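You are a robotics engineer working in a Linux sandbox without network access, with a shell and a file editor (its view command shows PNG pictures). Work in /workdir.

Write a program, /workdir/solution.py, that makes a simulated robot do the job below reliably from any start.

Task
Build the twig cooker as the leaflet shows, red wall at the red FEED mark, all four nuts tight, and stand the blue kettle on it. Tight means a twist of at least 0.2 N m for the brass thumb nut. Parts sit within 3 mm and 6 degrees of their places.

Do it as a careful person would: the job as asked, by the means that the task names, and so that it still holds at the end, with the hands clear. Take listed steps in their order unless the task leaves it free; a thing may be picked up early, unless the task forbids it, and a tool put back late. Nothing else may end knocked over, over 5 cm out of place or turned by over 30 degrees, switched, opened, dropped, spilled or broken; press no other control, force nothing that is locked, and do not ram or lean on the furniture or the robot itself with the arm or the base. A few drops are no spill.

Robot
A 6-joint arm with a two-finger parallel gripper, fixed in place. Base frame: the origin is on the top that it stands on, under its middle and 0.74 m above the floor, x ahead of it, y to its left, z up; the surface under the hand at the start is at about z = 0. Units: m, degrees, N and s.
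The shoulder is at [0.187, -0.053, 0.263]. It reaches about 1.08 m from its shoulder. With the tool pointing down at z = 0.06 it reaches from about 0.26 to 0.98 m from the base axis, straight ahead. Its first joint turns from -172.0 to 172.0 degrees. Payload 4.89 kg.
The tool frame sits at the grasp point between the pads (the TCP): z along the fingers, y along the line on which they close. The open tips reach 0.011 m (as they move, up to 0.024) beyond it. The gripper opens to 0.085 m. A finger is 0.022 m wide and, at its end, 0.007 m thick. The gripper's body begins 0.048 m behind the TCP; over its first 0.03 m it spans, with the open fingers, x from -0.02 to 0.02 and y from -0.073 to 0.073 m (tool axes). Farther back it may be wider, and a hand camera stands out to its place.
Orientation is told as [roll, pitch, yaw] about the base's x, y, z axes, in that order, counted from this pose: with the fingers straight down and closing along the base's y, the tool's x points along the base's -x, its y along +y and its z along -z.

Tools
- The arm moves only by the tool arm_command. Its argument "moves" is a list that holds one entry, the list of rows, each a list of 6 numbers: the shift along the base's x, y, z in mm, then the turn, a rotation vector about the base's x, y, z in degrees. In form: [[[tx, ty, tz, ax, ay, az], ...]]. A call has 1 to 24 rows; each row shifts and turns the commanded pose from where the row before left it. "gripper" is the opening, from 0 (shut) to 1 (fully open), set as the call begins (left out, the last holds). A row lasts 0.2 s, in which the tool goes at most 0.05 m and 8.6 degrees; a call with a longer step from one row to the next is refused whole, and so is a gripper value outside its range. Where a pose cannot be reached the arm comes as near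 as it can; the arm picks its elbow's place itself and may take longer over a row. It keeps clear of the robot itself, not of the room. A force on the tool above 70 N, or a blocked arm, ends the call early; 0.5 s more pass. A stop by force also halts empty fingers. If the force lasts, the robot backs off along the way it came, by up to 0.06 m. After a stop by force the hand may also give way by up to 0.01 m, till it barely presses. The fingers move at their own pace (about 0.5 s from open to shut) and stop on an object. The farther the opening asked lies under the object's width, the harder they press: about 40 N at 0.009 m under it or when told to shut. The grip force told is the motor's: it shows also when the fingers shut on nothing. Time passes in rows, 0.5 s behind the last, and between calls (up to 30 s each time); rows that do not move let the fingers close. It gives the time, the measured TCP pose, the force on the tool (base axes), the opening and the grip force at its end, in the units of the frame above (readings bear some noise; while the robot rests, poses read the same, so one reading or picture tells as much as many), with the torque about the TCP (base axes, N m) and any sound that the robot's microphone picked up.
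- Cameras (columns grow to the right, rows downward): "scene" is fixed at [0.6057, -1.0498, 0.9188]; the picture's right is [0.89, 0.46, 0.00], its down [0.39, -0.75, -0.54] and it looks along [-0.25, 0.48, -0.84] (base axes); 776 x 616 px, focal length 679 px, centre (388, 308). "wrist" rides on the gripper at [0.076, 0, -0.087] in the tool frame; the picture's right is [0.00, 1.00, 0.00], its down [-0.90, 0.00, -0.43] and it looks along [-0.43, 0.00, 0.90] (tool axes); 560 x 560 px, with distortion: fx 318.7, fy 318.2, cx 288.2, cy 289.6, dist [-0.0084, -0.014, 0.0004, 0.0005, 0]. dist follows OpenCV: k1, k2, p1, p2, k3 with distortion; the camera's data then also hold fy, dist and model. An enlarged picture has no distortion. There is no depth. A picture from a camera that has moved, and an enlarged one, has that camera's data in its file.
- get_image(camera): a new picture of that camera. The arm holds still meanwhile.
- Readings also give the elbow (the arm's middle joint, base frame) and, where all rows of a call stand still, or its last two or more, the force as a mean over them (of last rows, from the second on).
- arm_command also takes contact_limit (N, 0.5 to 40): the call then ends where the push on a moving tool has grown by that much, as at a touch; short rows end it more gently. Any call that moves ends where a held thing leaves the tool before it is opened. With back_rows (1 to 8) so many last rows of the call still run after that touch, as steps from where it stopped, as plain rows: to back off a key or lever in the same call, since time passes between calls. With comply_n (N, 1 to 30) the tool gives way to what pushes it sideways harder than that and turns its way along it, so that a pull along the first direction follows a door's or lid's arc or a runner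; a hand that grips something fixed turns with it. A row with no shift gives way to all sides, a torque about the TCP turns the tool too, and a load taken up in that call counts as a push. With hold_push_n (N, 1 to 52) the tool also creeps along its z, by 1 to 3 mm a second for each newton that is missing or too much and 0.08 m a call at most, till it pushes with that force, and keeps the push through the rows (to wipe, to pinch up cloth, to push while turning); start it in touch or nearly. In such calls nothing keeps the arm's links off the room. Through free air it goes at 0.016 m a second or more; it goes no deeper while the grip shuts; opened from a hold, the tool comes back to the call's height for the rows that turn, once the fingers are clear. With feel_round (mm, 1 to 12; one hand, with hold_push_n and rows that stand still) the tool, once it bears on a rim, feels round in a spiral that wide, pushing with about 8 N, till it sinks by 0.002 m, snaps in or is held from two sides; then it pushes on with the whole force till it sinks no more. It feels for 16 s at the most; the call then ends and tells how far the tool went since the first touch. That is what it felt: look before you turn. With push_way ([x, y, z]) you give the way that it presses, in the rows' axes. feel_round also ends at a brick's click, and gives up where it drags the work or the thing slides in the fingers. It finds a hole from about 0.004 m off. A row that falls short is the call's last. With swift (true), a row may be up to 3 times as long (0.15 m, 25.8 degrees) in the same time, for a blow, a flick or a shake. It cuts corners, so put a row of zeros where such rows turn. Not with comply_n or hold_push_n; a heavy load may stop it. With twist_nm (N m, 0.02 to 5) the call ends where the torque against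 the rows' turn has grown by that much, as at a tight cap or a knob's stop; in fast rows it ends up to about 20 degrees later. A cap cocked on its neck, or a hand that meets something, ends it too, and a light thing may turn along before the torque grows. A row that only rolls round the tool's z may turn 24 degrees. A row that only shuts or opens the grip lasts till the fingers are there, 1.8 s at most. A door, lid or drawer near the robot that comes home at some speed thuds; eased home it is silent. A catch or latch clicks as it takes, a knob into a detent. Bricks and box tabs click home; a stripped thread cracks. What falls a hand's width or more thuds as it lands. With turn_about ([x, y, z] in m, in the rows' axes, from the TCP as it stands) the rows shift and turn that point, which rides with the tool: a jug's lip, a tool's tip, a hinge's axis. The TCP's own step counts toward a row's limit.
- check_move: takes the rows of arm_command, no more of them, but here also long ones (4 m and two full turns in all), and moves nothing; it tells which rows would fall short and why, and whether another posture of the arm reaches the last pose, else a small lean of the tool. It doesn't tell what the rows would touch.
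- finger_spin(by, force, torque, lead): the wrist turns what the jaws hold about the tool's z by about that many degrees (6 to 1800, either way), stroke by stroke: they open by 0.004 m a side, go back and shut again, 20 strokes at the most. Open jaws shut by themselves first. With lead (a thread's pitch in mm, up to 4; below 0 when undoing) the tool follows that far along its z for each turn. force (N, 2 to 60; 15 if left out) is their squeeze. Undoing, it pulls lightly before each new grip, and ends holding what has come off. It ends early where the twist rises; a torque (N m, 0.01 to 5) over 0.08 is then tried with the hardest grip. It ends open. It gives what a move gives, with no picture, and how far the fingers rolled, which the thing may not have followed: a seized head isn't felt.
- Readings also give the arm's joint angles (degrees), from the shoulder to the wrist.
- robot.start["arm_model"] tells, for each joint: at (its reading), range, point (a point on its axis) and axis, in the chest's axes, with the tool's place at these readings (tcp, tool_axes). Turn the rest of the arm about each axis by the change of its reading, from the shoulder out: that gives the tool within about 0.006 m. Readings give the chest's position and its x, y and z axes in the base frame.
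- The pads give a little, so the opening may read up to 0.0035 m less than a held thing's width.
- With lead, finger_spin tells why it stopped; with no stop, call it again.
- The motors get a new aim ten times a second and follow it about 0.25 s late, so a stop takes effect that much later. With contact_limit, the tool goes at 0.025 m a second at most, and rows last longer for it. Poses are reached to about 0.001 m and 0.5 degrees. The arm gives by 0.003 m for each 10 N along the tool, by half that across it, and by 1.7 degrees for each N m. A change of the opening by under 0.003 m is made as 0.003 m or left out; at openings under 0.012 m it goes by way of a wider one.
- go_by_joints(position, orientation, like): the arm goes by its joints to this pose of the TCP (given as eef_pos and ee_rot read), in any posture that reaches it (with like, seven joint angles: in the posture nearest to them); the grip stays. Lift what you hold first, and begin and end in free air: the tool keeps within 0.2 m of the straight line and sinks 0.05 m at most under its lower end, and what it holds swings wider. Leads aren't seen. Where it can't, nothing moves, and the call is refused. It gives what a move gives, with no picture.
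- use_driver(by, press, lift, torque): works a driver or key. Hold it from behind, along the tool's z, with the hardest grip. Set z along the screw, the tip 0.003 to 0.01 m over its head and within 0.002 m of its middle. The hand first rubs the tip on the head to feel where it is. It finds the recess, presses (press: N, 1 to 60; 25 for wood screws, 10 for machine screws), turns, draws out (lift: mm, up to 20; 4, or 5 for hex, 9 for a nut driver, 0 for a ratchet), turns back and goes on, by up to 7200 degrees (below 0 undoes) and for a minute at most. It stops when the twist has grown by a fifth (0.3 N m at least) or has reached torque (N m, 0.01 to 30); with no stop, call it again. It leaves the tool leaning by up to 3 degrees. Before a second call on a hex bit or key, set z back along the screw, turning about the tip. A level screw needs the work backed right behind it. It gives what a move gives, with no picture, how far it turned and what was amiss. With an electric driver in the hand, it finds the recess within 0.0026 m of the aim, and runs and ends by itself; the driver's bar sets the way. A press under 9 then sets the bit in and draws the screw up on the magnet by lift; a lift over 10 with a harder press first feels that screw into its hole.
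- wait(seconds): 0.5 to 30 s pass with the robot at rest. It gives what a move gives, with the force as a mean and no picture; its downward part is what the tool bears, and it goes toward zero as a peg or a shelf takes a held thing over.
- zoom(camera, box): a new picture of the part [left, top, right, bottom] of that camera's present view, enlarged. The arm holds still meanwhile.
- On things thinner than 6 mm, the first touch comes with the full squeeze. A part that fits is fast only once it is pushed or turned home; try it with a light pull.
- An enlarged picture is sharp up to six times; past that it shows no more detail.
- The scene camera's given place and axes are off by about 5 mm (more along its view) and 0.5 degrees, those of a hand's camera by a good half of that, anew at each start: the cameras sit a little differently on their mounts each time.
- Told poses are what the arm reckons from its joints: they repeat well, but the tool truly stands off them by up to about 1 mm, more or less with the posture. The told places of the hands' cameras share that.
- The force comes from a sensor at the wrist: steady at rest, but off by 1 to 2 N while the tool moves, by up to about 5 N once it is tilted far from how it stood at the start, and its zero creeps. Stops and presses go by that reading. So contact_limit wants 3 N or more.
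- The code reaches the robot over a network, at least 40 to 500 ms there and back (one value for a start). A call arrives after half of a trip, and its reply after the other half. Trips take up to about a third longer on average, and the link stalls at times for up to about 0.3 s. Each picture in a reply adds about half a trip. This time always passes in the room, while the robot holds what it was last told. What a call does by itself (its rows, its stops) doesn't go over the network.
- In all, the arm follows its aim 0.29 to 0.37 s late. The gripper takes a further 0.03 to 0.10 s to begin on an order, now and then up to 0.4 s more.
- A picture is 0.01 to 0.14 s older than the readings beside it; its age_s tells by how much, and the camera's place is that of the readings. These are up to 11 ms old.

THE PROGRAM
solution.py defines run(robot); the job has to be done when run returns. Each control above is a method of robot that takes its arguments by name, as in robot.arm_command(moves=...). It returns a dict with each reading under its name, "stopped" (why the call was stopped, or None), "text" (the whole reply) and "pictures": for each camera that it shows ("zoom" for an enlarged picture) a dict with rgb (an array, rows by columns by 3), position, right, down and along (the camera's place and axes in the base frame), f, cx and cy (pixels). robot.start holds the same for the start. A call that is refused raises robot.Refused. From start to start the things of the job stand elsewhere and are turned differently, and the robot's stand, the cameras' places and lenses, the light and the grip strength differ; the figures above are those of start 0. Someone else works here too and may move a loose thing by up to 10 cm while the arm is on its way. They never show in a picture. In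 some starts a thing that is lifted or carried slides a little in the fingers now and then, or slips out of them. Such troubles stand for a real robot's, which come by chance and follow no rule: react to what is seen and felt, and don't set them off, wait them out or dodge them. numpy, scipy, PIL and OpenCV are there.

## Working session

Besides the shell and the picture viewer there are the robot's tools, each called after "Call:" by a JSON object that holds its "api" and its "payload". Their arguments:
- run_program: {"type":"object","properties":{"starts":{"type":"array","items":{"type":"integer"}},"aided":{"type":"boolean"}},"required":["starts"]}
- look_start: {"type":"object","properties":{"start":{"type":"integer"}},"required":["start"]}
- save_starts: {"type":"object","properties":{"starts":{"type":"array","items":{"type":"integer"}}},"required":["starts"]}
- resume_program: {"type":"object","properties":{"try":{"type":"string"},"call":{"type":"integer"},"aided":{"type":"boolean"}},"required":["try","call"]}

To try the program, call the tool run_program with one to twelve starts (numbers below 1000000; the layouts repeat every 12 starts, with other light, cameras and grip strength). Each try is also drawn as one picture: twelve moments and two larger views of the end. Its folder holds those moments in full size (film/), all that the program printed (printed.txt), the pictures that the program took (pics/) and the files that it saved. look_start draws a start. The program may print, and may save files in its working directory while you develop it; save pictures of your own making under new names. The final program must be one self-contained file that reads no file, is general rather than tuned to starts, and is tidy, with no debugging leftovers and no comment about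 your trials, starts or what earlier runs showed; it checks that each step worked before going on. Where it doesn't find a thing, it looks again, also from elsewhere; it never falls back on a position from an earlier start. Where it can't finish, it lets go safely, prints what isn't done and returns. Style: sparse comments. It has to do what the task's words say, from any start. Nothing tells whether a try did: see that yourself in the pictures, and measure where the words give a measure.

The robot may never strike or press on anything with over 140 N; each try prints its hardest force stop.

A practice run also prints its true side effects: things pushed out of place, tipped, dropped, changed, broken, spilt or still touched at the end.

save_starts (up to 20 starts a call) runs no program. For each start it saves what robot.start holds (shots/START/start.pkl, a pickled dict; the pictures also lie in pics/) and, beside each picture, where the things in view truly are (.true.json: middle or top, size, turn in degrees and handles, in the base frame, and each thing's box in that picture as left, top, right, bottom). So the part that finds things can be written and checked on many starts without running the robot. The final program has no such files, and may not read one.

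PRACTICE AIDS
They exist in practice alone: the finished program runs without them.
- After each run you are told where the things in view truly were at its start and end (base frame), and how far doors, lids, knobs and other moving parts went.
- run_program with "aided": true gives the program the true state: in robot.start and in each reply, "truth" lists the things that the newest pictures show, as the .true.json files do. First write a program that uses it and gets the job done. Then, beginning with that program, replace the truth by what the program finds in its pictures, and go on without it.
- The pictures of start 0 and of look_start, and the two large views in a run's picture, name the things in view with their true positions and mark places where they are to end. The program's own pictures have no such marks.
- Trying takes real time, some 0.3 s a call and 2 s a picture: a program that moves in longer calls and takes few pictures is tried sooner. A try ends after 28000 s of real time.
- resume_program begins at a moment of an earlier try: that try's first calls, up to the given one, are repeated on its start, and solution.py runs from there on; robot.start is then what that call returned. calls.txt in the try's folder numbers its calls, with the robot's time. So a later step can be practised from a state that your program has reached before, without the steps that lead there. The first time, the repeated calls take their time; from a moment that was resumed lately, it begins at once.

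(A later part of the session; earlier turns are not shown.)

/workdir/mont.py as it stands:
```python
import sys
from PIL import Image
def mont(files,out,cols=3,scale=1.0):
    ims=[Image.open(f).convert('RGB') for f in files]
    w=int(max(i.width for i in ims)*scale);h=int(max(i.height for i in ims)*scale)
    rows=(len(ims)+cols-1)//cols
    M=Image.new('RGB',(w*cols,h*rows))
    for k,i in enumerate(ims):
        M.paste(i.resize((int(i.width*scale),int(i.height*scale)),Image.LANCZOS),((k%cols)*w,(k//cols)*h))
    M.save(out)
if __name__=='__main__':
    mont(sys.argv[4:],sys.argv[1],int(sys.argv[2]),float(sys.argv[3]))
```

View /workdir/v/a.png

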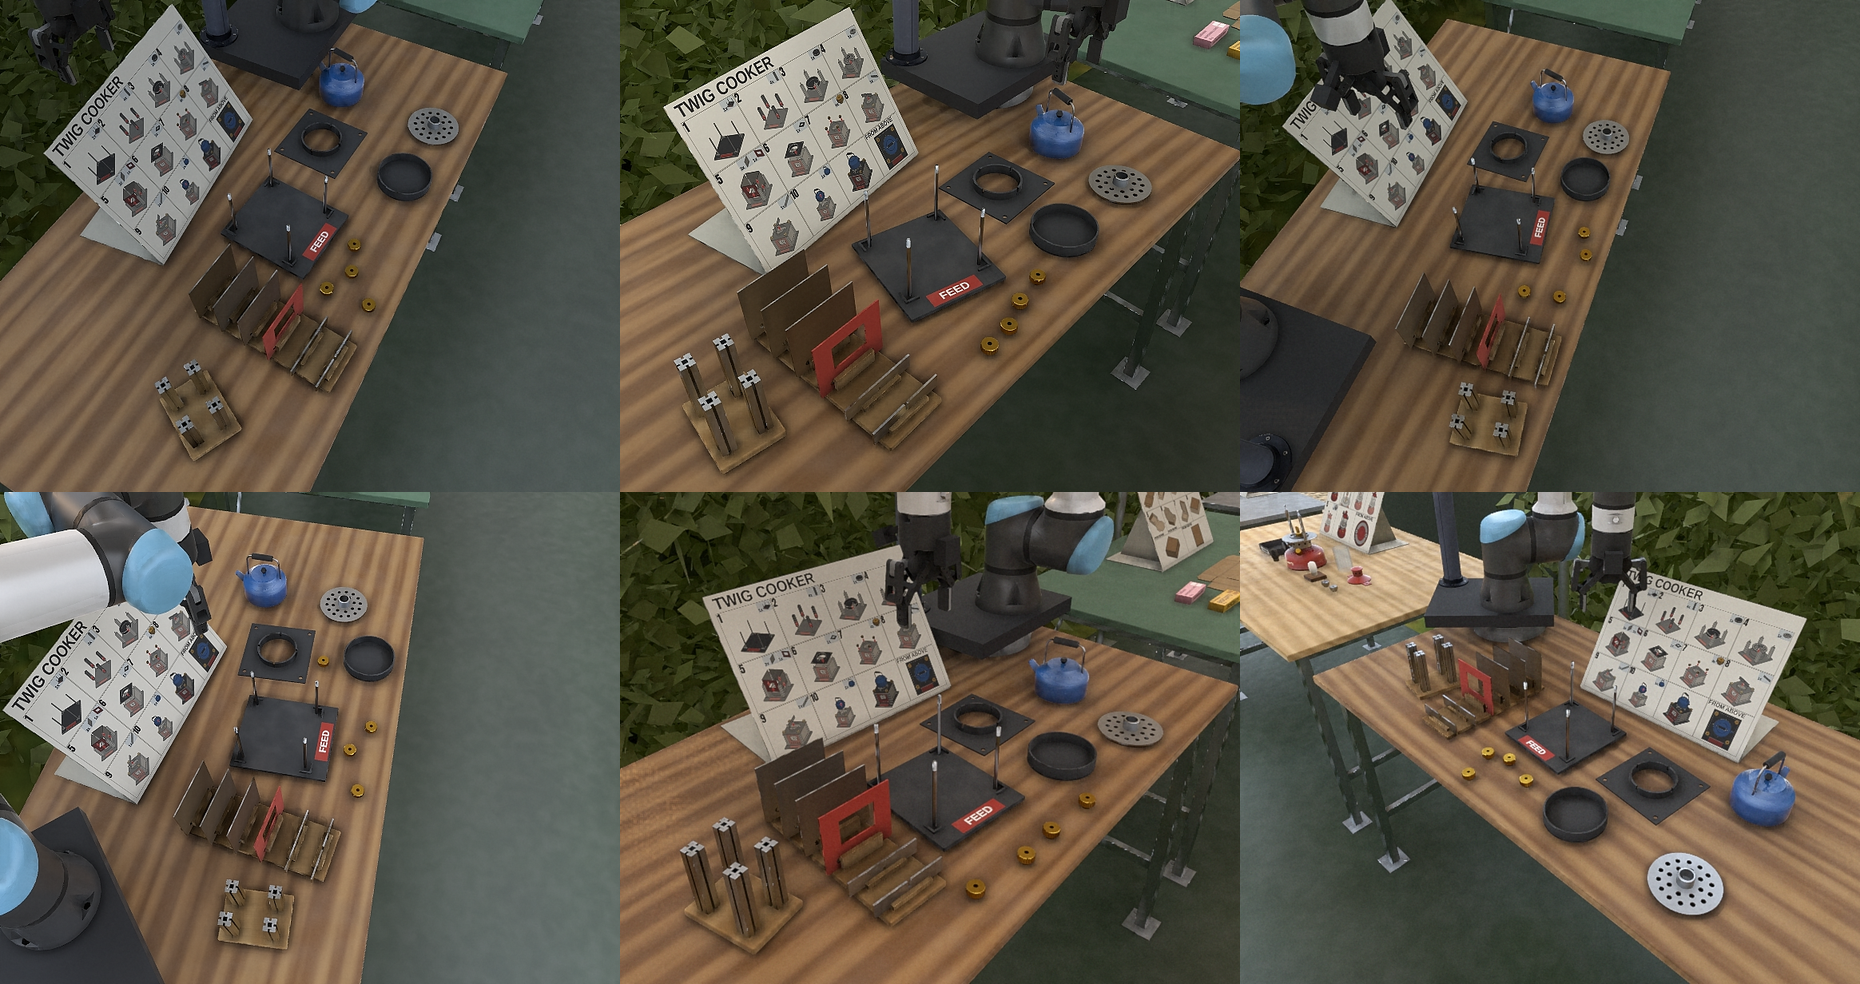

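View /workdir/v/b.png

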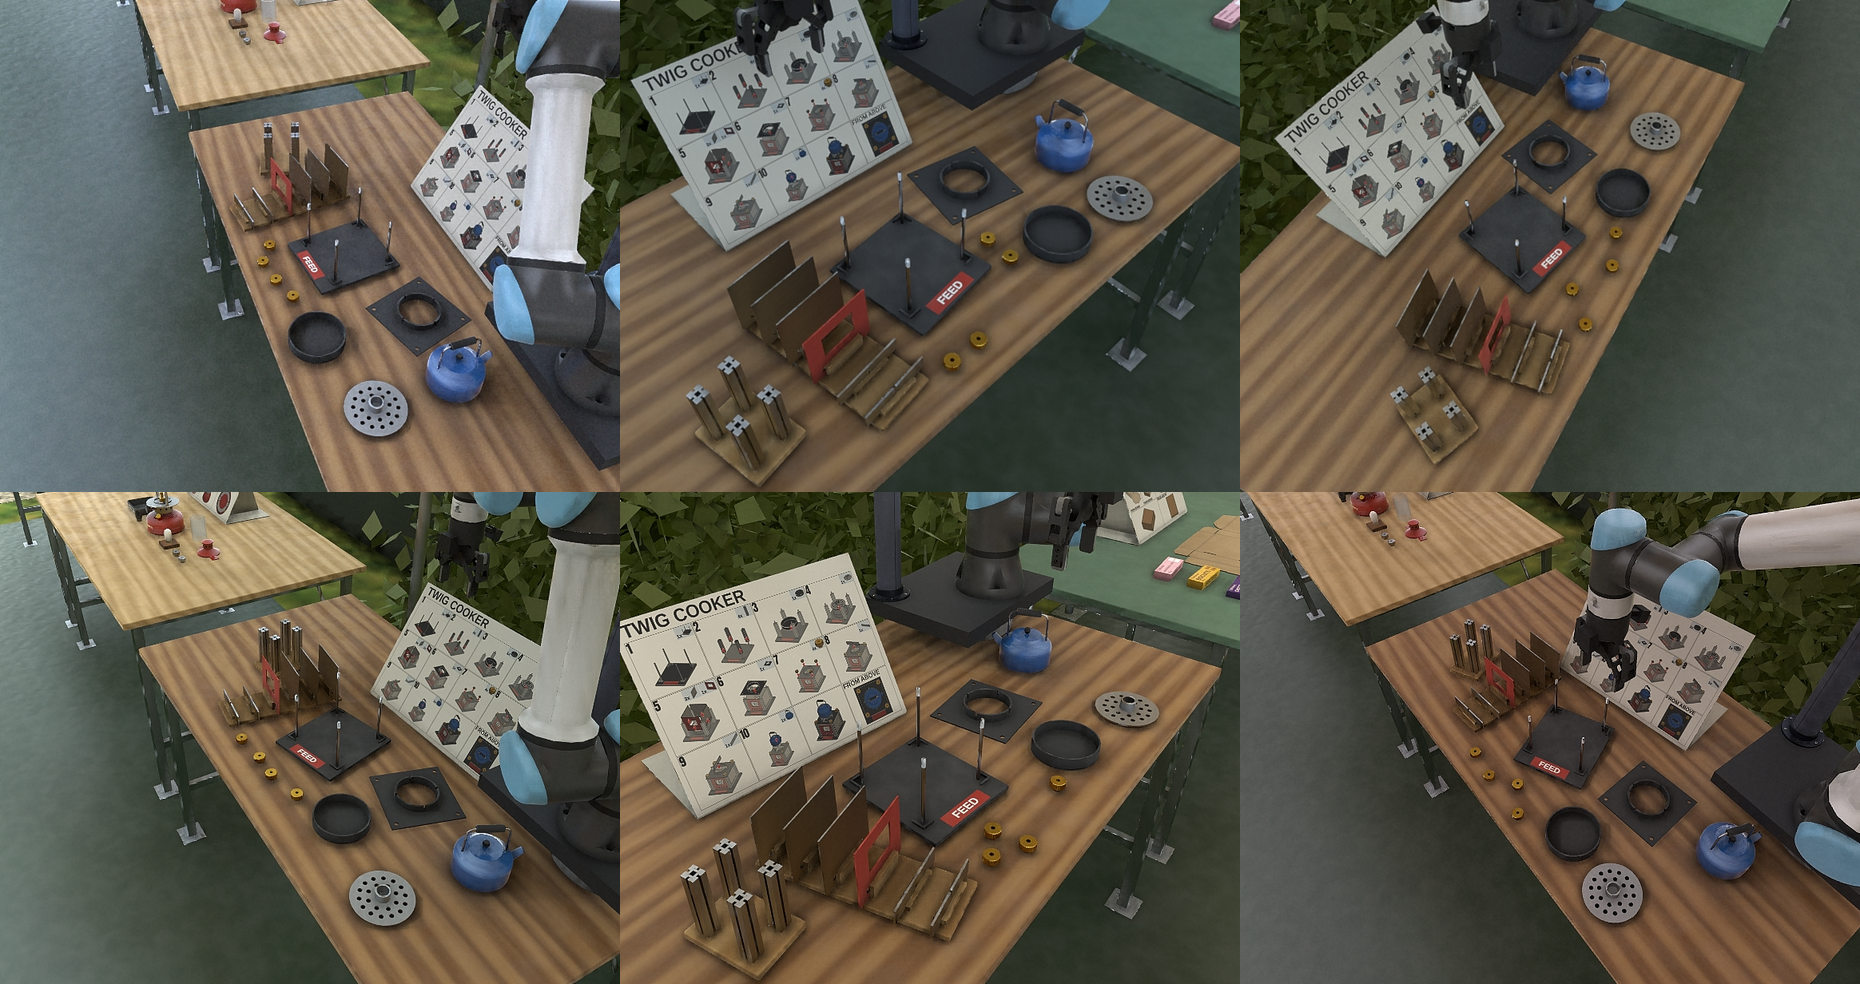

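```bash
cd /workdir; cat > solution.py <<'E'
import numpy as np, pickle
def run(robot):
    for c in ([70,210],[145,187],[212,165],[275,143],[100,283],[172,256],[237,228],[297,204],[128,355],[198,320],[262,288],[320,260]):
        x,y=c
        r=robot.zoom(camera='scene',box=[max(0,x-55),y-48,x+55,y+48])
E
```

```text
(no output)
```

Call:
{"api": "run_program", "payload": {"starts": [10]}}

```text
start 10: the program ran to its end; ended at 5 s after 12 calls; force stops 0; side effects: none; picture: runs/003_start10/film.png
truly, at the start (base frame, m): cooker hearth middle [0.293, -0.542, 0.065], turned 85.0 degrees; grooved post middle [0.319, -0.915, 0.062], turned 97.0 degrees; grooved post middle [0.313, -0.866, 0.062], turned 97.0 degrees; grooved post middle [0.25, -0.924, 0.062], turned 97.0 degrees; grooved post middle [0.243, -0.875, 0.062], turned 97.0 degrees; feed wall middle [0.361, -0.732, 0.06], turned 103.0 degrees; vented wall middle [0.312, -0.743, 0.06], turned 103.0 degrees; vented wall middle [0.263, -0.754, 0.06], turned 103.0 degrees; vented wall middle [0.215, -0.765, 0.06], turned 103.0 degrees; ash pan middle [0.42, -0.311, 0.012], turned 102.0 degrees; fire grate middle [0.456, -0.132, 0.014], turned 76.0 degrees; top plate middle [0.246, -0.288, 0.01], turned 95.0 degrees; pot bar middle [0.46, -0.71, 0.022], turned 103.0 degrees; pot bar middle [0.411, -0.721, 0.022], turned 103.0 degrees; blue billy kettle middle [0.198, -0.089, 0.06], turned -158.0 degrees; brass thumb nut middle [0.46, -0.611, 0.009], turned 82.0 degrees
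truly, at the end (base frame, m): cooker hearth middle [0.293, -0.542, 0.065], turned 85.0 degrees; grooved post middle [0.319, -0.915, 0.062], turned 97.0 degrees; grooved post middle [0.313, -0.866, 0.062], turned 97.0 degrees; grooved post middle [0.25, -0.924, 0.062], turned 97.0 degrees; grooved post middle [0.243, -0.875, 0.062], turned 97.0 degrees; feed wall middle [0.361, -0.732, 0.06], turned 103.0 degrees; vented wall middle [0.312, -0.743, 0.06], turned 103.0 degrees; vented wall middle [0.263, -0.754, 0.06], turned 103.0 degrees; vented wall middle [0.215, -0.765, 0.06], turned 103.0 degrees; ash pan middle [0.42, -0.311, 0.012], turned 102.0 degrees; fire grate middle [0.456, -0.132, 0.014], turned 76.0 degrees; top plate middle [0.246, -0.288, 0.01], turned 95.0 degrees; pot bar middle [0.46, -0.71, 0.022], turned 103.0 degrees; pot bar middle [0.411, -0.721, 0.022], turned 103.0 degrees; blue billy kettle middle [0.198, -0.089, 0.06], turned -158.0 degrees; brass thumb nut middle [0.46, -0.611, 0.009], turned 82.0 degrees
```

```bash
cd /workdir; P=runs/003_start10/pics; python mont.py v/a.png 3 0.8 $P/00{1,2,3,4,5,6}_zoom.png;  python mont.py v/b.png 3 0.8 $P/0{07,08,09,10,11,12}_zoom.png
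```

```text
(no output)
```

View /workdir/v/a.png

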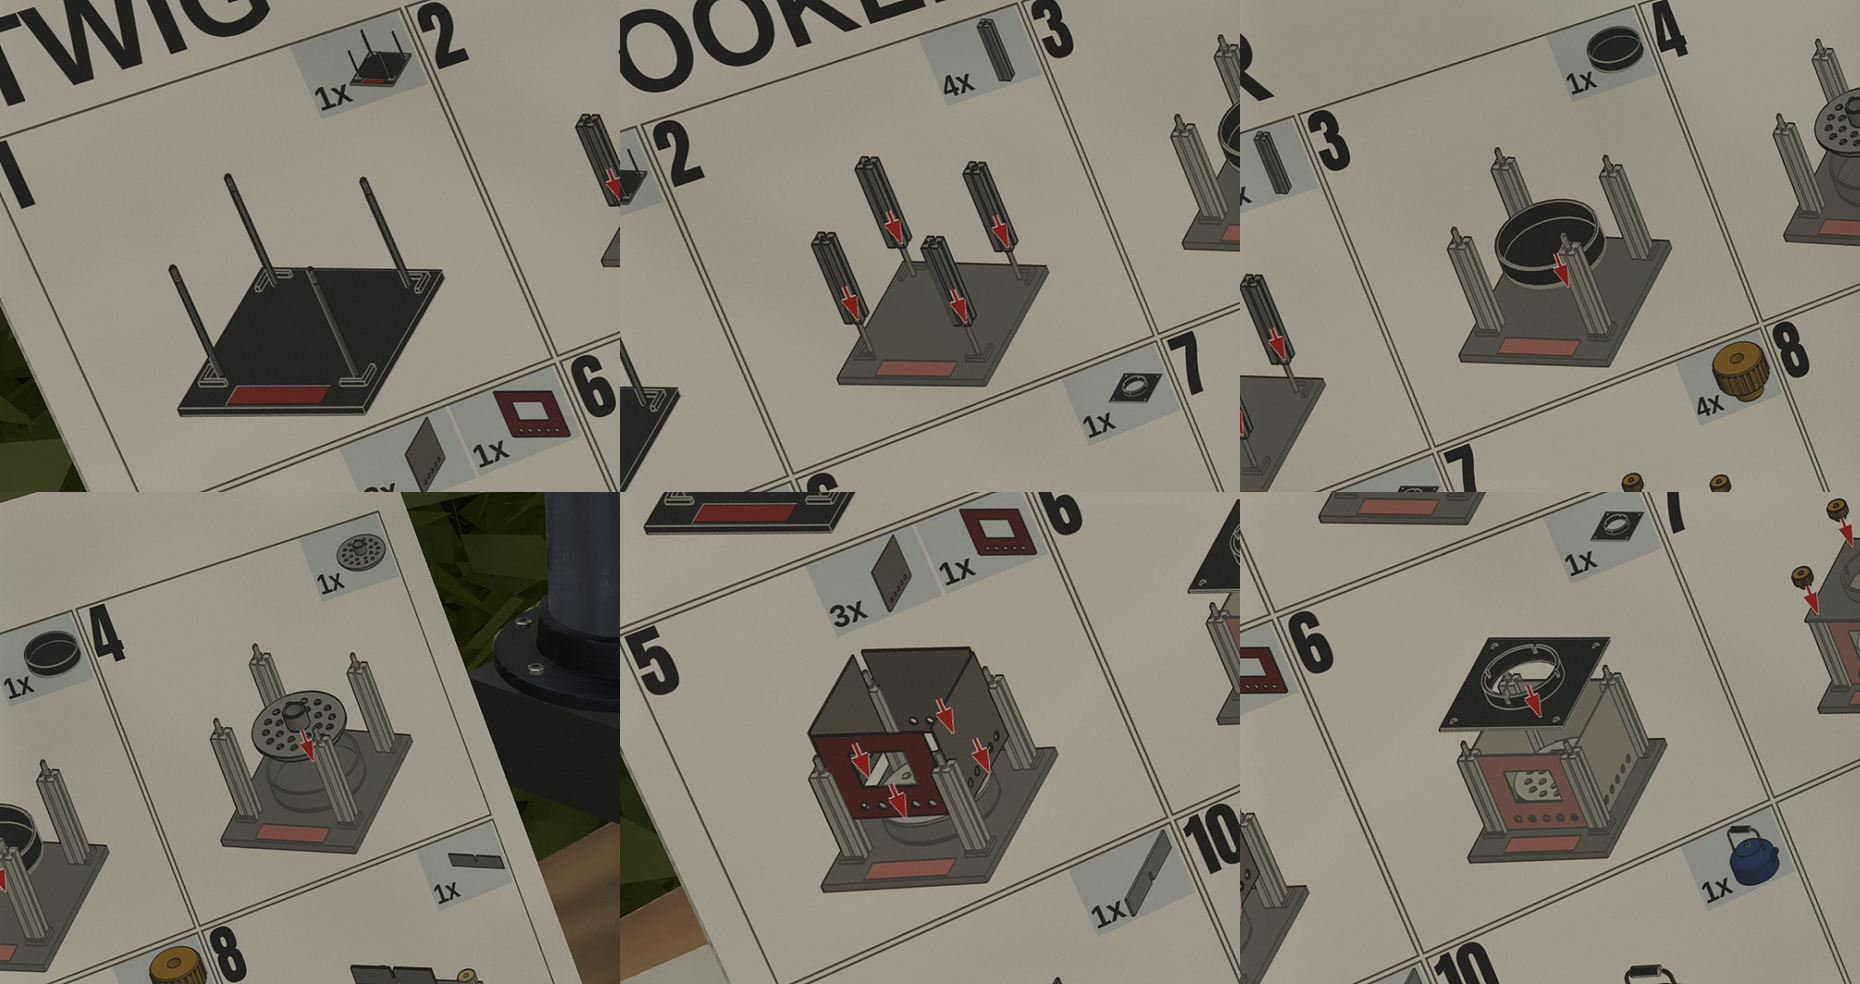

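View /workdir/v/b.png

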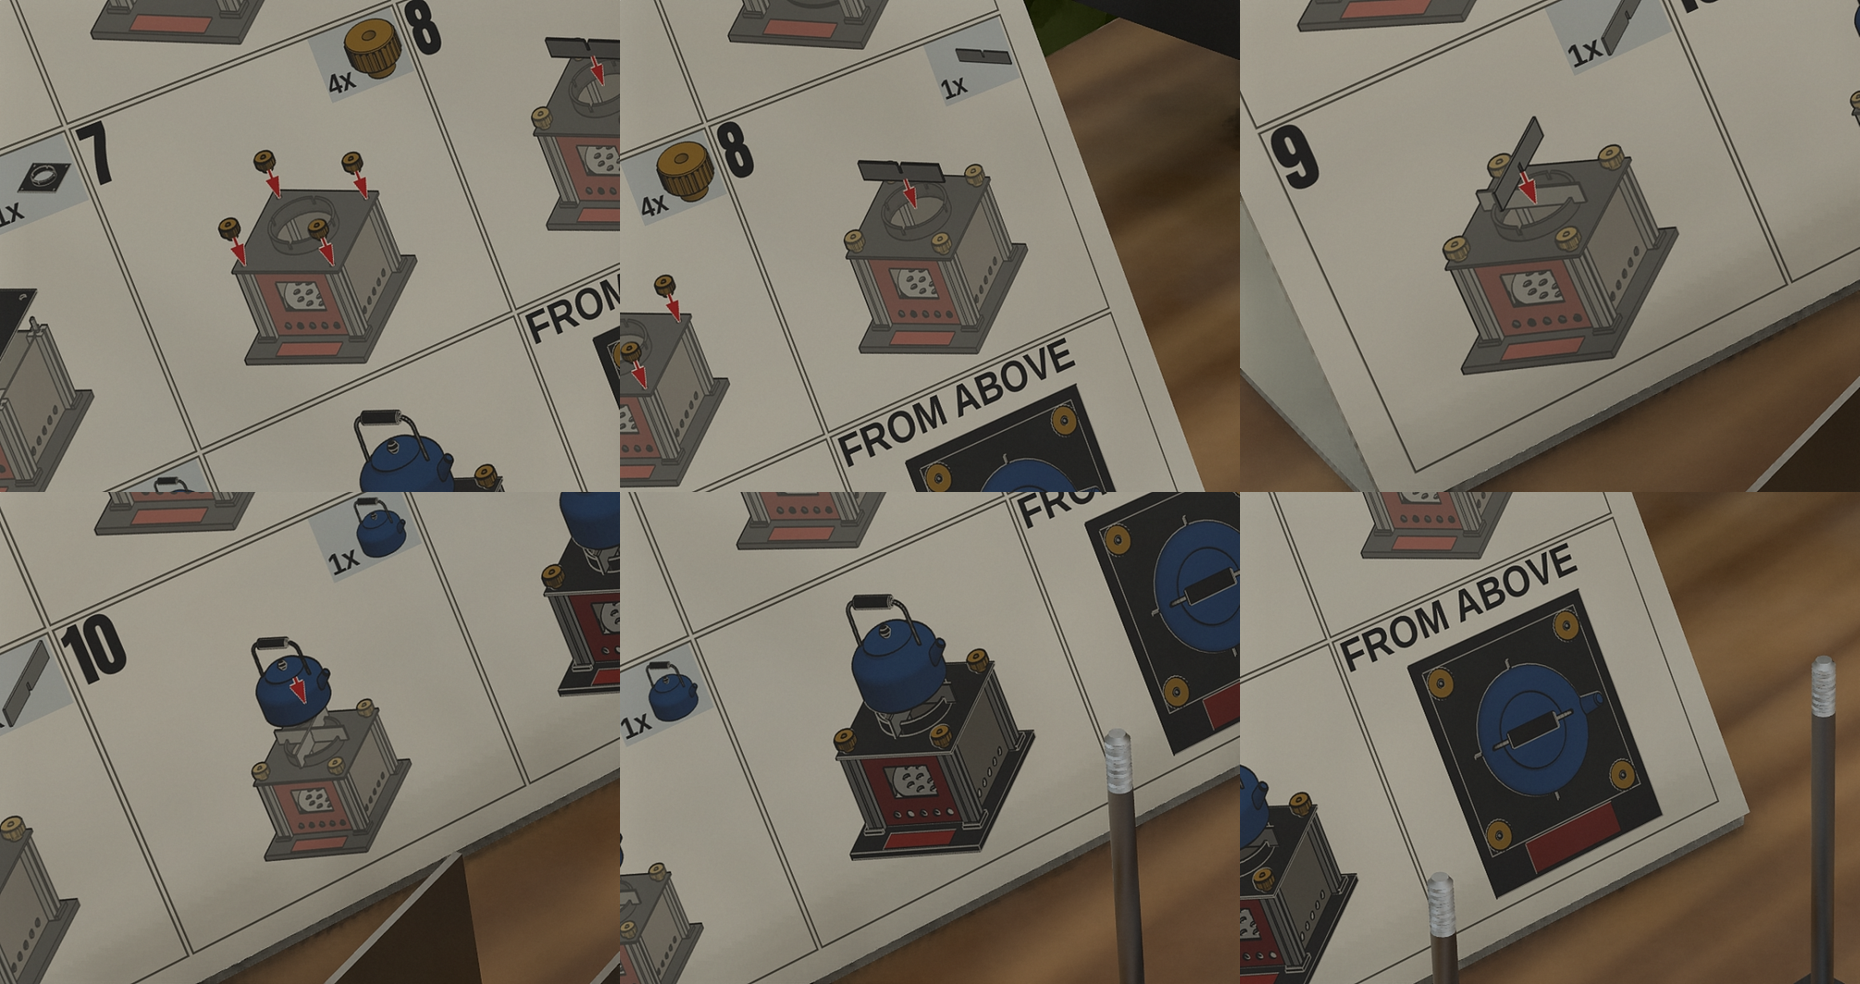

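```bash
cd /workdir; mkdir -p dev; cat > dev/base0.py <<'E'
import numpy as np, pickle, cv2, time
from scipy.spatial.transform import Rotation as Rot
R0=np.diag([-1.,1,-1])
def rz(a): return Rot.from_euler('z',a,degrees=True).as_matrix()
def ry(a): return Rot.from_euler('y',a,degrees=True).as_matrix()
def rx(a): return Rot.from_euler('x',a,degrees=True).as_matrix()
def tool(yaw,tilt=0): return rz(yaw)@ry(tilt)@R0
class A:
    def __init__(s,robot):
        s.r=robot; s.take(robot.start); s.shots=[]
    def take(s,r):
        s.last=r
        if 'eef_pos' in r:
            s.p=np.array(r['eef_pos']); s.R=Rot.from_euler('xyz',r['ee_rot'],degrees=True).as_matrix()@R0; s.q=r['joint angles']
        return r
    def rows(s,p,R,step=.04,ang=8):
        d=np.array(p)-s.p; w=Rot.from_matrix(R@s.R.T).as_rotvec(degrees=True)
        n=int(max(1,np.ceil(np.linalg.norm(d)/step),np.ceil(np.linalg.norm(w)/ang)))
        return [list(map(float,np.r_[d*1000,w]/n))]*n
    def go(s,p,R=None,step=.04,**k):
        R=s.R if R is None else R
        rows=s.rows(p,R,step)
        while rows:
            r=s.take(s.r.arm_command(moves=[rows[:24]],**k)); rows=rows[24:]
            if r['stopped']: print('STOP',r['stopped']); break
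        print('go',np.round(p,4),'err',np.round((s.p-p)*1000,2),np.round(Rot.from_matrix(s.R@R.T).as_rotvec(degrees=True),2),'F',r['wrist_force'],'q',s.q,'t',r['time_s'],list(r.get('pictures',{})))
        return r
    def pic(s,tag,box=None,cam='wrist'):
        r=s.r.get_image(camera=cam) if box is None else s.r.zoom(camera=cam,box=box)
        d=dict(r['pictures'][cam if box is None else 'zoom']); d.update(tag=tag,p=s.p.copy(),R=s.R.copy(),q=s.q,cam=cam,truth=r.get('truth'))
        s.shots.append(d); return d
    def save(s): pickle.dump(s.shots,open('shots.pkl','wb'))
E
cat > dev/e1.py <<'E'
def run(robot):
    a=A(robot)
    r=a.go([-0.0358,-0.5777,0.42]); print(r['text'])
    r=a.go([0.3,-0.55,0.40],tool(0,25)); print(r['text'])
    a.pic('survey'); 
    a.go([0.35,-0.55,0.25],tool(0))
    a.pic('hand',[250,60,500,310],'scene')
    a.go([0.35,-0.55,0.25],tool(-90))
    a.pic('hand',[250,60,500,310],'scene')
    a.go([0.35,-0.55,0.25],tool(-60),gripper=0.0)
    a.pic('hand',[250,60,500,310],'scene')
    a.pic('closed')
    a.go([0.35,-0.55,0.25],tool(30),gripper=1.0)
    a.pic('hand',[250,60,500,310],'scene')
    a.pic('open')
    for p in ([0.198,-0.107,0.11],[0.198,-0.089,0.11],[0.198,-0.089,0.2],[0.198,-0.089,0.3],[0.23,-0.3,0.01],[0.23,-0.3,0.3],[0.42,-0.95,0.25]):
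        d=(np.array(p)-a.p)*1000
        print(p,robot.check_move(moves=[[list(map(float,d))+[0,0,0]]]))
    a.save()
E
cat dev/base0.py dev/e1.py > solution.py
```

```text
(no output)
```

Call:
{"api": "run_program", "payload": {"starts": [0]}}

```text
start 0: the program ran to its end; ended at 15 s after 20 calls; force stops 0; side effects: none; picture: runs/004_start0/film.png
truly, at the start (base frame, m): cooker hearth middle [0.278, -0.517, 0.065], turned 85.0 degrees; grooved post middle [0.353, -0.955, 0.062], turned 62.0 degrees; grooved post middle [0.377, -0.911, 0.062], turned 62.0 degrees; grooved post middle [0.292, -0.922, 0.062], turned 62.0 degrees; grooved post middle [0.315, -0.878, 0.062], turned 62.0 degrees; feed wall middle [0.393, -0.727, 0.06], turned 86.0 degrees; vented wall middle [0.343, -0.723, 0.06], turned 86.0 degrees; vented wall middle [0.293, -0.719, 0.06], turned 86.0 degrees; vented wall middle [0.243, -0.715, 0.06], turned 86.0 degrees; ash pan middle [0.446, -0.292, 0.012], turned 84.0 degrees; fire grate middle [0.448, -0.118, 0.014], turned 95.0 degrees; top plate middle [0.239, -0.276, 0.01], turned 87.0 degrees; pot bar middle [0.493, -0.735, 0.022], turned 86.0 degrees; pot bar middle [0.444, -0.731, 0.022], turned 86.0 degrees; blue billy kettle middle [0.198, -0.107, 0.06], turned 167.0 degrees; brass thumb nut middle [0.503, -0.608, 0.009], turned 83.0 degrees
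truly, at the end (base frame, m): cooker hearth middle [0.278, -0.517, 0.065], turned 85.0 degrees; grooved post middle [0.353, -0.955, 0.062], turned 62.0 degrees; grooved post middle [0.377, -0.911, 0.062], turned 62.0 degrees; grooved post middle [0.292, -0.922, 0.062], turned 62.0 degrees; grooved post middle [0.315, -0.878, 0.062], turned 62.0 degrees; feed wall middle [0.393, -0.727, 0.06], turned 86.0 degrees; vented wall middle [0.343, -0.723, 0.06], turned 86.0 degrees; vented wall middle [0.293, -0.719, 0.06], turned 86.0 degrees; vented wall middle [0.243, -0.715, 0.06], turned 86.0 degrees; ash pan middle [0.446, -0.292, 0.012], turned 84.0 degrees; fire grate middle [0.448, -0.118, 0.014], turned 95.0 degrees; top plate middle [0.239, -0.276, 0.01], turned 87.0 degrees; pot bar middle [0.493, -0.735, 0.022], turned 86.0 degrees; pot bar middle [0.444, -0.731, 0.022], turned 86.0 degrees; blue billy kettle middle [0.198, -0.107, 0.06], turned 167.0 degrees; brass thumb nut middle [0.503, -0.608, 0.009], turned 83.0 degrees
bout the base axes)", 'would fall short': "row 1 (row 1: the arm would meet the robot's body; short by 0.084 m and 0.0 degrees; no clear posture reaches the last pose from here; it does with the tool turned by [-8.0, 13.0, 0.0] degrees about the base axes)", 'pictures': {}}
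[0.198, -0.089, 0.11] {'stopped': None, 'text': "would fall short: row 1 (row 1: the arm would meet the robot's body; short by 0.096 m and 0.0 degrees; no clear posture reaches the last pose from here; it does with the tool turned by [-8.0, 13.0, 0.0] degrees about the base axes)", 'would fall short': "row 1 (row 1: the arm would meet the robot's body; short by 0.096 m and 0.0 degrees; no clear posture reaches the last pose from here; it does with the tool turned by [-8.0, 13.0, 0.0] degrees about the base axes)", 'pictures': {}}
[0.198, -0.089, 0.2] {'stopped': None, 'text': "would fall short: row 1 (row 1: the arm would meet the robot's body; short by 0.055 m and 0.0 degrees; no clear posture reaches the last pose from here; it does with the tool turned by [-15.0, 26.0, 0.0] degrees about the base axes)", 'would fall short': "row 1 (row 1: the arm would meet the robot's body; short by 0.055 m and 0.0 degrees; no clear posture reaches the last pose from here; it does with the tool turned by [-15.0, 26.0, 0.0] degrees about the base axes)", 'pictures': {}}
[0.198, -0.089, 0.3] {'stopped': None, 'text': "would fall short: row 1 (row 1: the arm would meet the robot's body; short by 0.034 m and 0.0 degrees; no clear posture reaches the last pose from here; it does with the tool turned by [-8.0, 13.0, 0.0] degrees about the base axes)", 'would fall short': "row 1 (row 1: the arm would meet the robot's body; short by 0.034 m and 0.0 degrees; no clear posture reaches the last pose from here; it does with the tool turned by [-8.0, 13.0, 0.0] degrees about the base axes)", 'pictures': {}}
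[0.23, -0.3, 0.01] {'stopped': None, 'text': 'every row is in reach', 'every row is in reach': '', 'pictures': {}}
[0.23, -0.3, 0.3] {'stopped': None, 'text': 'every row is in reach', 'every row is in reach': '', 'pictures': {}}
[0.42, -0.95, 0.25] {'stopped': None, 'text': 'would fall short: row 1 (row 1: joint 3 at its end (1 is at the shoulder); short by 0.122 m and 0.0 degrees; no clear posture reaches the last pose from here)', 'would fall short': 'row 1 (row 1: joint 3 at its end (1 is at the shoulder); short by 0.122 m and 0.0 degrees; no clear posture reaches the last pose from here)', 'pictures': {}}
```

```bash
cd /workdir; head -c 5000 runs/004_start0/printed.txt; ls runs/004_start0 runs/004_start0/pics; P=runs/004_start0/pics;  python mont.py v/a.png 3 0.8 $P/*zoom.png; python mont.py v/b.png 3 1 $(ls $P/*wrist.png | tail -n +2)
```

```text
go [-0.0358 -0.5777  0.42  ] err [-0.1 -0.2  0.3] [-0.1  0.   0. ] F [-0.1, -0.1, -0.2] q [-112.6, 10.6, 0.0, 82.1, 92.8, 90.0, -112.7] t 1.1 []
time_s: 1.1
eef_pos: [-0.0359, -0.5779, 0.4203]
ee_rot: [-0.1, 0.0, 0.0]
wrist_force: [-0.1, -0.1, -0.2]
torque: [0.01, -0.01, 0.0]
grip_width: 0.0852
gripper_force: 0.0
joint angles: [-112.6, 10.6, 0.0, 82.1, 92.8, 90.0, -112.7]
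elbow: [0.0361, -0.0751, 0.6811]
joints allow a turn about the tool's z of: [280.0, -60.0]
chest position: [-0.0001, 0.0, 0.2631]
chest axes: [[1.0, 0.0, 0.0], [0.0, 1.0, 0.0], [0.0, 0.0, 1.0]]
go [ 0.3  -0.55  0.4 ] err [-0.2  0.6 -1. ] [-0.27  0.   -0.17] F [0.0, -0.5, -1.7] q [-70.0, 19.7, 0.0, 74.6, 85.4, 113.4, -68.0] t 3.9 []
time_s: 3.9
eef_pos: [0.2998, -0.5494, 0.399]
ee_rot: [-0.3, 25.0, -0.3]
wrist_force: [0.0, -0.5, -1.7]
torque: [0.04, 0.1, -0.02]
grip_width: 0.0852
gripper_force: 0.1
joint angles: [-70.0, 19.7, 0.0, 74.6, 85.4, 113.4, -68.0]
elbow: [0.1152, -0.1321, 0.6628]
joints allow a turn about the tool's z of: [240.0, -100.0]
chest position: [-0.0001, 0.0, 0.2631]
chest axes: [[1.0, 0.0001, 0.0], [-0.0001, 1.0, 0.0], [0.0, 0.0, 1.0]]
go [ 0.35 -0.55  0.25] err [ 0.  -0.6  0.6] [0.2 0.1 0.2] F [-0.2, 0.0, -0.3] q [-74.6, 21.2, 0.0, 93.9, 114.9, 90.1, -74.8] t 5.6 []
go [ 0.35 -0.55  0.25] err [ 0.  -0.4  0.1] [ 0.  -0.1  0.2] F [-0.1, 0.1, -0.8] q [-74.7, 21.1, 0.0, 94.2, 115.3, 89.9, 15.1] t 9.1 []
go [ 0.35 -0.55  0.25] err [ 0.1 -0.2 -0.1] [ 0.1  -0.17 -0.3 ] F [0.2, -0.2, -0.2] q [-74.7, 21.1, 0.0, 94.2, 115.2, 89.9, -14.4] t 10.8 []
go [ 0.35 -0.55  0.25] err [ 0.2 -0.1  0.4] [-0.11 -0.41  0.1 ] F [0.0, 0.3, -0.3] q [-74.8, 21.0, 0.0, 94.4, 115.5, 89.6, -104.9] t 14.3 []
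[0.198, -0.107, 0.11] {'stopped': None, 'text': "would fall short: row 1 (row 1: the arm would meet the robot's body; short by 0.084 m and 0.0 degrees; no clear posture reaches the last pose from here; it does with the tool turned by [-8.0, 13.0, 0.0] degrees about the base axes)", 'would fall short': "row 1 (row 1: the arm would meet the robot's body; short by 0.084 m and 0.0 degrees; no clear posture reaches the last pose from here; it does with the tool turned by [-8.0, 13.0, 0.0] degrees about the base axes)", 'pictures': {}}
[0.198, -0.089, 0.11] {'stopped': None, 'text': "would fall short: row 1 (row 1: the arm would meet the robot's body; short by 0.096 m and 0.0 degrees; no clear posture reaches the last pose from here; it does with the tool turned by [-8.0, 13.0, 0.0] degrees about the base axes)", 'would fall short': "row 1 (row 1: the arm would meet the robot's body; short by 0.096 m and 0.0 degrees; no clear posture reaches the last pose from here; it does with the tool turned by [-8.0, 13.0, 0.0] degrees about the base axes)", 'pictures': {}}
[0.198, -0.089, 0.2] {'stopped': None, 'text': "would fall short: row 1 (row 1: the arm would meet the robot's body; short by 0.055 m and 0.0 degrees; no clear posture reaches the last pose from here; it does with the tool turned by [-15.0, 26.0, 0.0] degrees about the base axes)", 'would fall short': "row 1 (row 1: the arm would meet the robot's body; short by 0.055 m and 0.0 degrees; no clear posture reaches the last pose from here; it does with the tool turned by [-15.0, 26.0, 0.0] degrees about the base axes)", 'pictures': {}}
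[0.198, -0.089, 0.3] {'stopped': None, 'text': "would fall short: row 1 (row 1: the arm would meet the robot's body; short by 0.034 m and 0.0 degrees; no clear posture reaches the last pose from here; it does with the tool turned by [-8.0, 13.0, 0.0] degrees about the base axes)", 'would fall short': "row 1 (row 1: the arm would meet the robot's body; short by 0.034 m and 0.0 degrees; no clear posture reaches the last pose from here; it does with the tool turned by [-8.0, 13.0, 0.0] degrees about the base axes)", 'pictures': {}}
[0.23, -0.3, 0.01] {'stopped': None, 'text': 'every row is in reach', 'every row is in reach': '', 'pictures': {}}
[0.23, -0.3, 0.3] {'stopped': None, 'text': 'every row is in reach', 'every row is in reach': '', 'pictures': {}}
[0.42, -0.95, 0.25] {'stopped': None, 'text': 'would fall short: row 1 (row 1: joint 3 at its end (1 is at the shoulder); short by 0.122 m and 0.0 degrees; no clear posture reaches the last pose from here)', 'would fall short': 'row 1 (row 1: joint 3 at its end (1 is at the shoulder); short by 0.122 m and 0.0 degrees; no clear posture reaches the last pose from here)', 'pictures': {}}
runs/004_start0:
calls.txt
film
film.png
pics
printed.txt
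shots.pkl
solution.py

runs/004_start0/pics:
000_scene.json
000_scene.png
000_wrist.json
000_wrist.png
003_wrist.json
003_wrist.png
006_zoom.json
006_zoom.png
008_zoom.json
008_zoom.png
011_zoom.json
011_zoom.png
012_wrist.json
012_wrist.png
014_zoom.json
014_zoom.png
015_wrist.json
015_wrist.png
```

View /workdir/v/a.png

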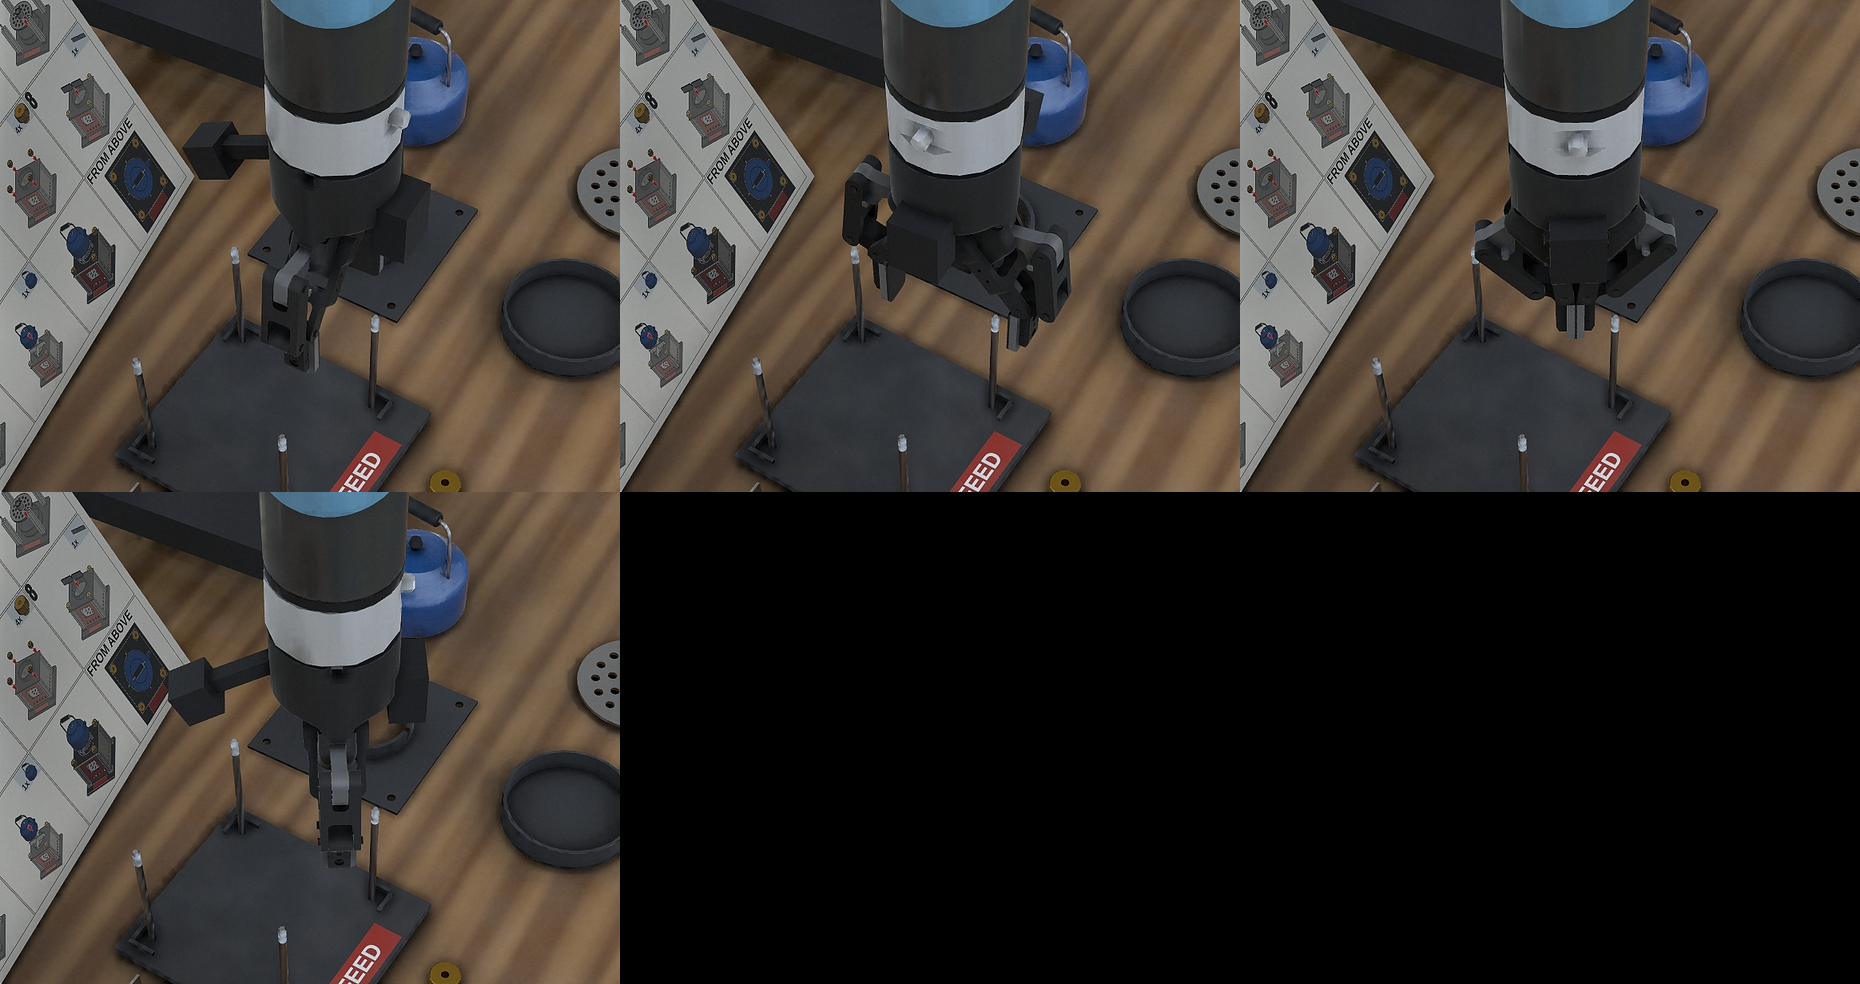

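View /workdir/v/b.png

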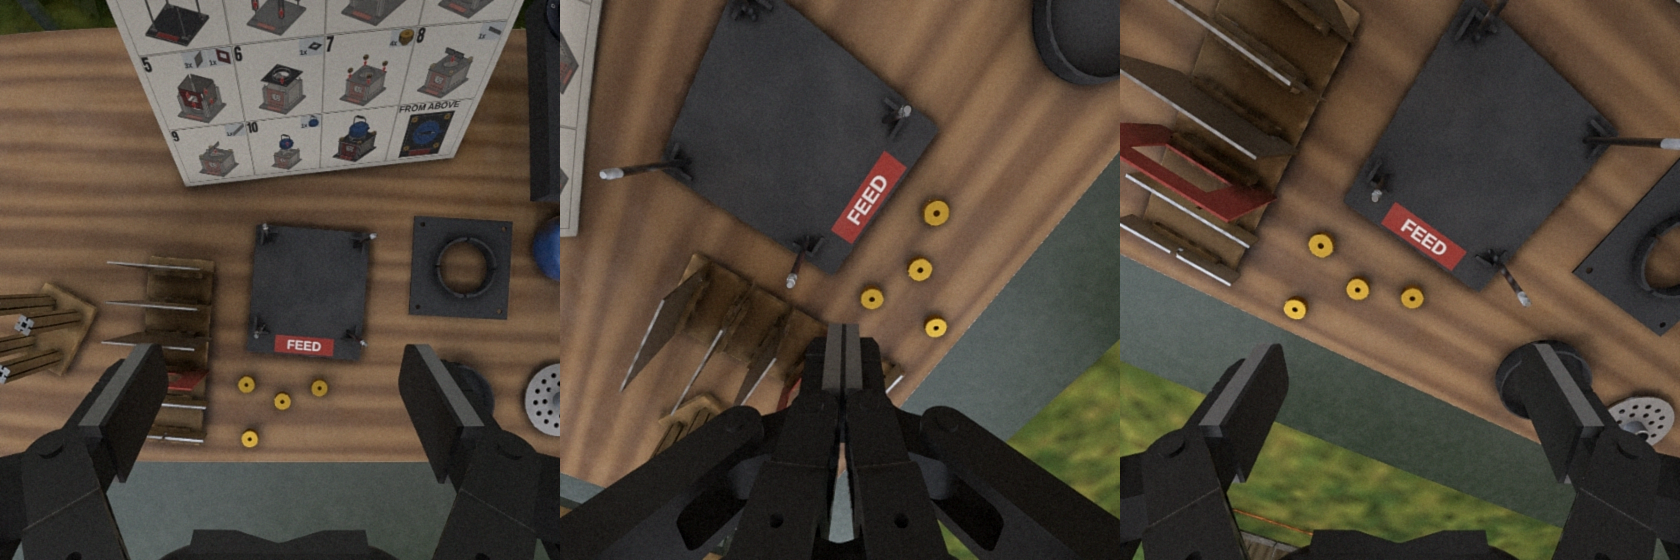

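```bash
cd /workdir; cat >> dev/base0.py <<'E'
CAM=np.array([.076,0,-.087])
def campose(target,dist,yaw,off):
    """tool pose whose camera looks at target from dist, off degrees from the vertical"""
    R=tool(yaw,25.5-off)
    al=R@np.array([-.431,0,.902])
    c=np.array(target)-al*dist
    return c-R@CAM,R
def box(a,pts,margin=10):
    R=a.R; c=a.p+R@CAM
    M=np.array([R@[0,1,0],R@[-.902,0,-.431],R@[-.431,0,.902]])
    q=(np.array(pts)-c)@M.T; uv=q[:,:2]/q[:,2:]*318.5+[288.2,289.6]
    lo=uv.min(0)-margin; hi=uv.max(0)+margin; m=(lo+hi)/2; h=max((hi-lo).max()/2,47)
    return [int(max(0,m[0]-h)),int(max(0,m[1]-h)),int(min(560,m[0]+h)),int(min(560,m[1]+h))]
def cube(c,r,z0,z1): return [[c[0]+i*r,c[1]+j*r,z] for i in(-1,1) for j in (-1,1) for z in (z0,z1)]
E
cat > dev/e2.py <<'E'
def run(robot):
    a=A(robot)
    a.go([-0.0358,-0.5777,0.42])
    a.go([0.3,-0.55,0.35],tool(0))
    a.go([0.28,-0.52,0.2],tool(0))
    def raw(rows):
        r=a.take(robot.arm_command(moves=[rows])); print(rows[0],len(rows),r['eef_pos'],r['ee_rot'],r['joint angles'])
    for i in range(3): raw([[0,0,0,0,0,0]])
    for i in range(5): raw([[0.2,0,0,0,0,0]])
    for i in range(5): raw([[-0.2,0,0,0,0,0]])
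    for i in range(4): raw([[0,0.3,0,0,0,0]])
    for i in range(4): raw([[0,-0.3,0,0,0,0]])
    for i in range(4): raw([[0,0,0,0.15,0,0]])
    for i in range(4): raw([[0,0,0,0,0,0.15]])
    for i in range(4): a.go([0.28,-0.52,0.2],tool(0))
    H=np.array([.286,-.518,0])
    for yaw,tilt,z in ((-5,0,.2),(85,0,.2),(-95,0,.2),(-185,0,.2),(-95,25,.2),(-95,-20,.17),(-5,25,.2)):
        R=tool(yaw,tilt)
        d=R@np.array([-.3,0,.95]); d=d/-d[2]
        c=H+[0,0,.06]-d*(z+.087-.06)
        a.go(c-R@CAM,R)
        a.pic('hearth')
        a.pic('hearthz',box(a,cube(H,.09,0.0,.01)+cube(H,.07,.13,.13)))
    for name,c,r,h,views in (('plate',(.239,-.276),.08,.02,((-170,0,.3),(-170,35,.27),(-260,45,.27))),
        ('pan',(.446,-.292),.06,.024,((-90,0,.25),(-90,40,.25))),
        ('grate',(.448,-.118),.06,.027,((-90,0,.25),(-90,40,.25),(90,65,.28))),
        ('kettle',(.198,-.107),.07,.12,((-170,25,.35),(-170,50,.33))),
        ('nut',(.503,-.608),.014,.018,((-90,0,.2),(-90,50,.2))),
        ('bars',(.468,-.733),.065,.034,((-90,0,.3),(-4,25,.3),(-184,55,.3))),
        ('walls',(.37,-.725),.065,.11,((-90,15,.3),(-184,55,.33))),
        ('posts',(.335,-.916),.06,.11,((-90,30,.3),(-90,50,.3))),
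        ):
        for yaw,off,dist in views:
            p,R=campose([c[0],c[1],h/2],dist,yaw,off)
            a.go(np.r_[a.p[:2],max(a.p[2],.2)])
            y0=np.degrees(np.arctan2(-a.R[0,1],a.R[1,1])); q1=np.degrees(np.arctan2(p[1],p[0]-.06))-15
            yc=a.q[0]-a.q[6]; yt=q1-((q1-yaw+180)%360-180)
            a.go((a.p+np.r_[p[:2],max(p[2],.2)])/2,tool((yc+yt)/2))
            a.go(np.r_[p[:2],max(p[2],.2)],R)
            a.go(p,R)
            a.pic(name,box(a,cube(c,r,0,h)))
    a.save()
E
cat dev/base0.py dev/e2.py > solution.py
```

```text
(no output)
```

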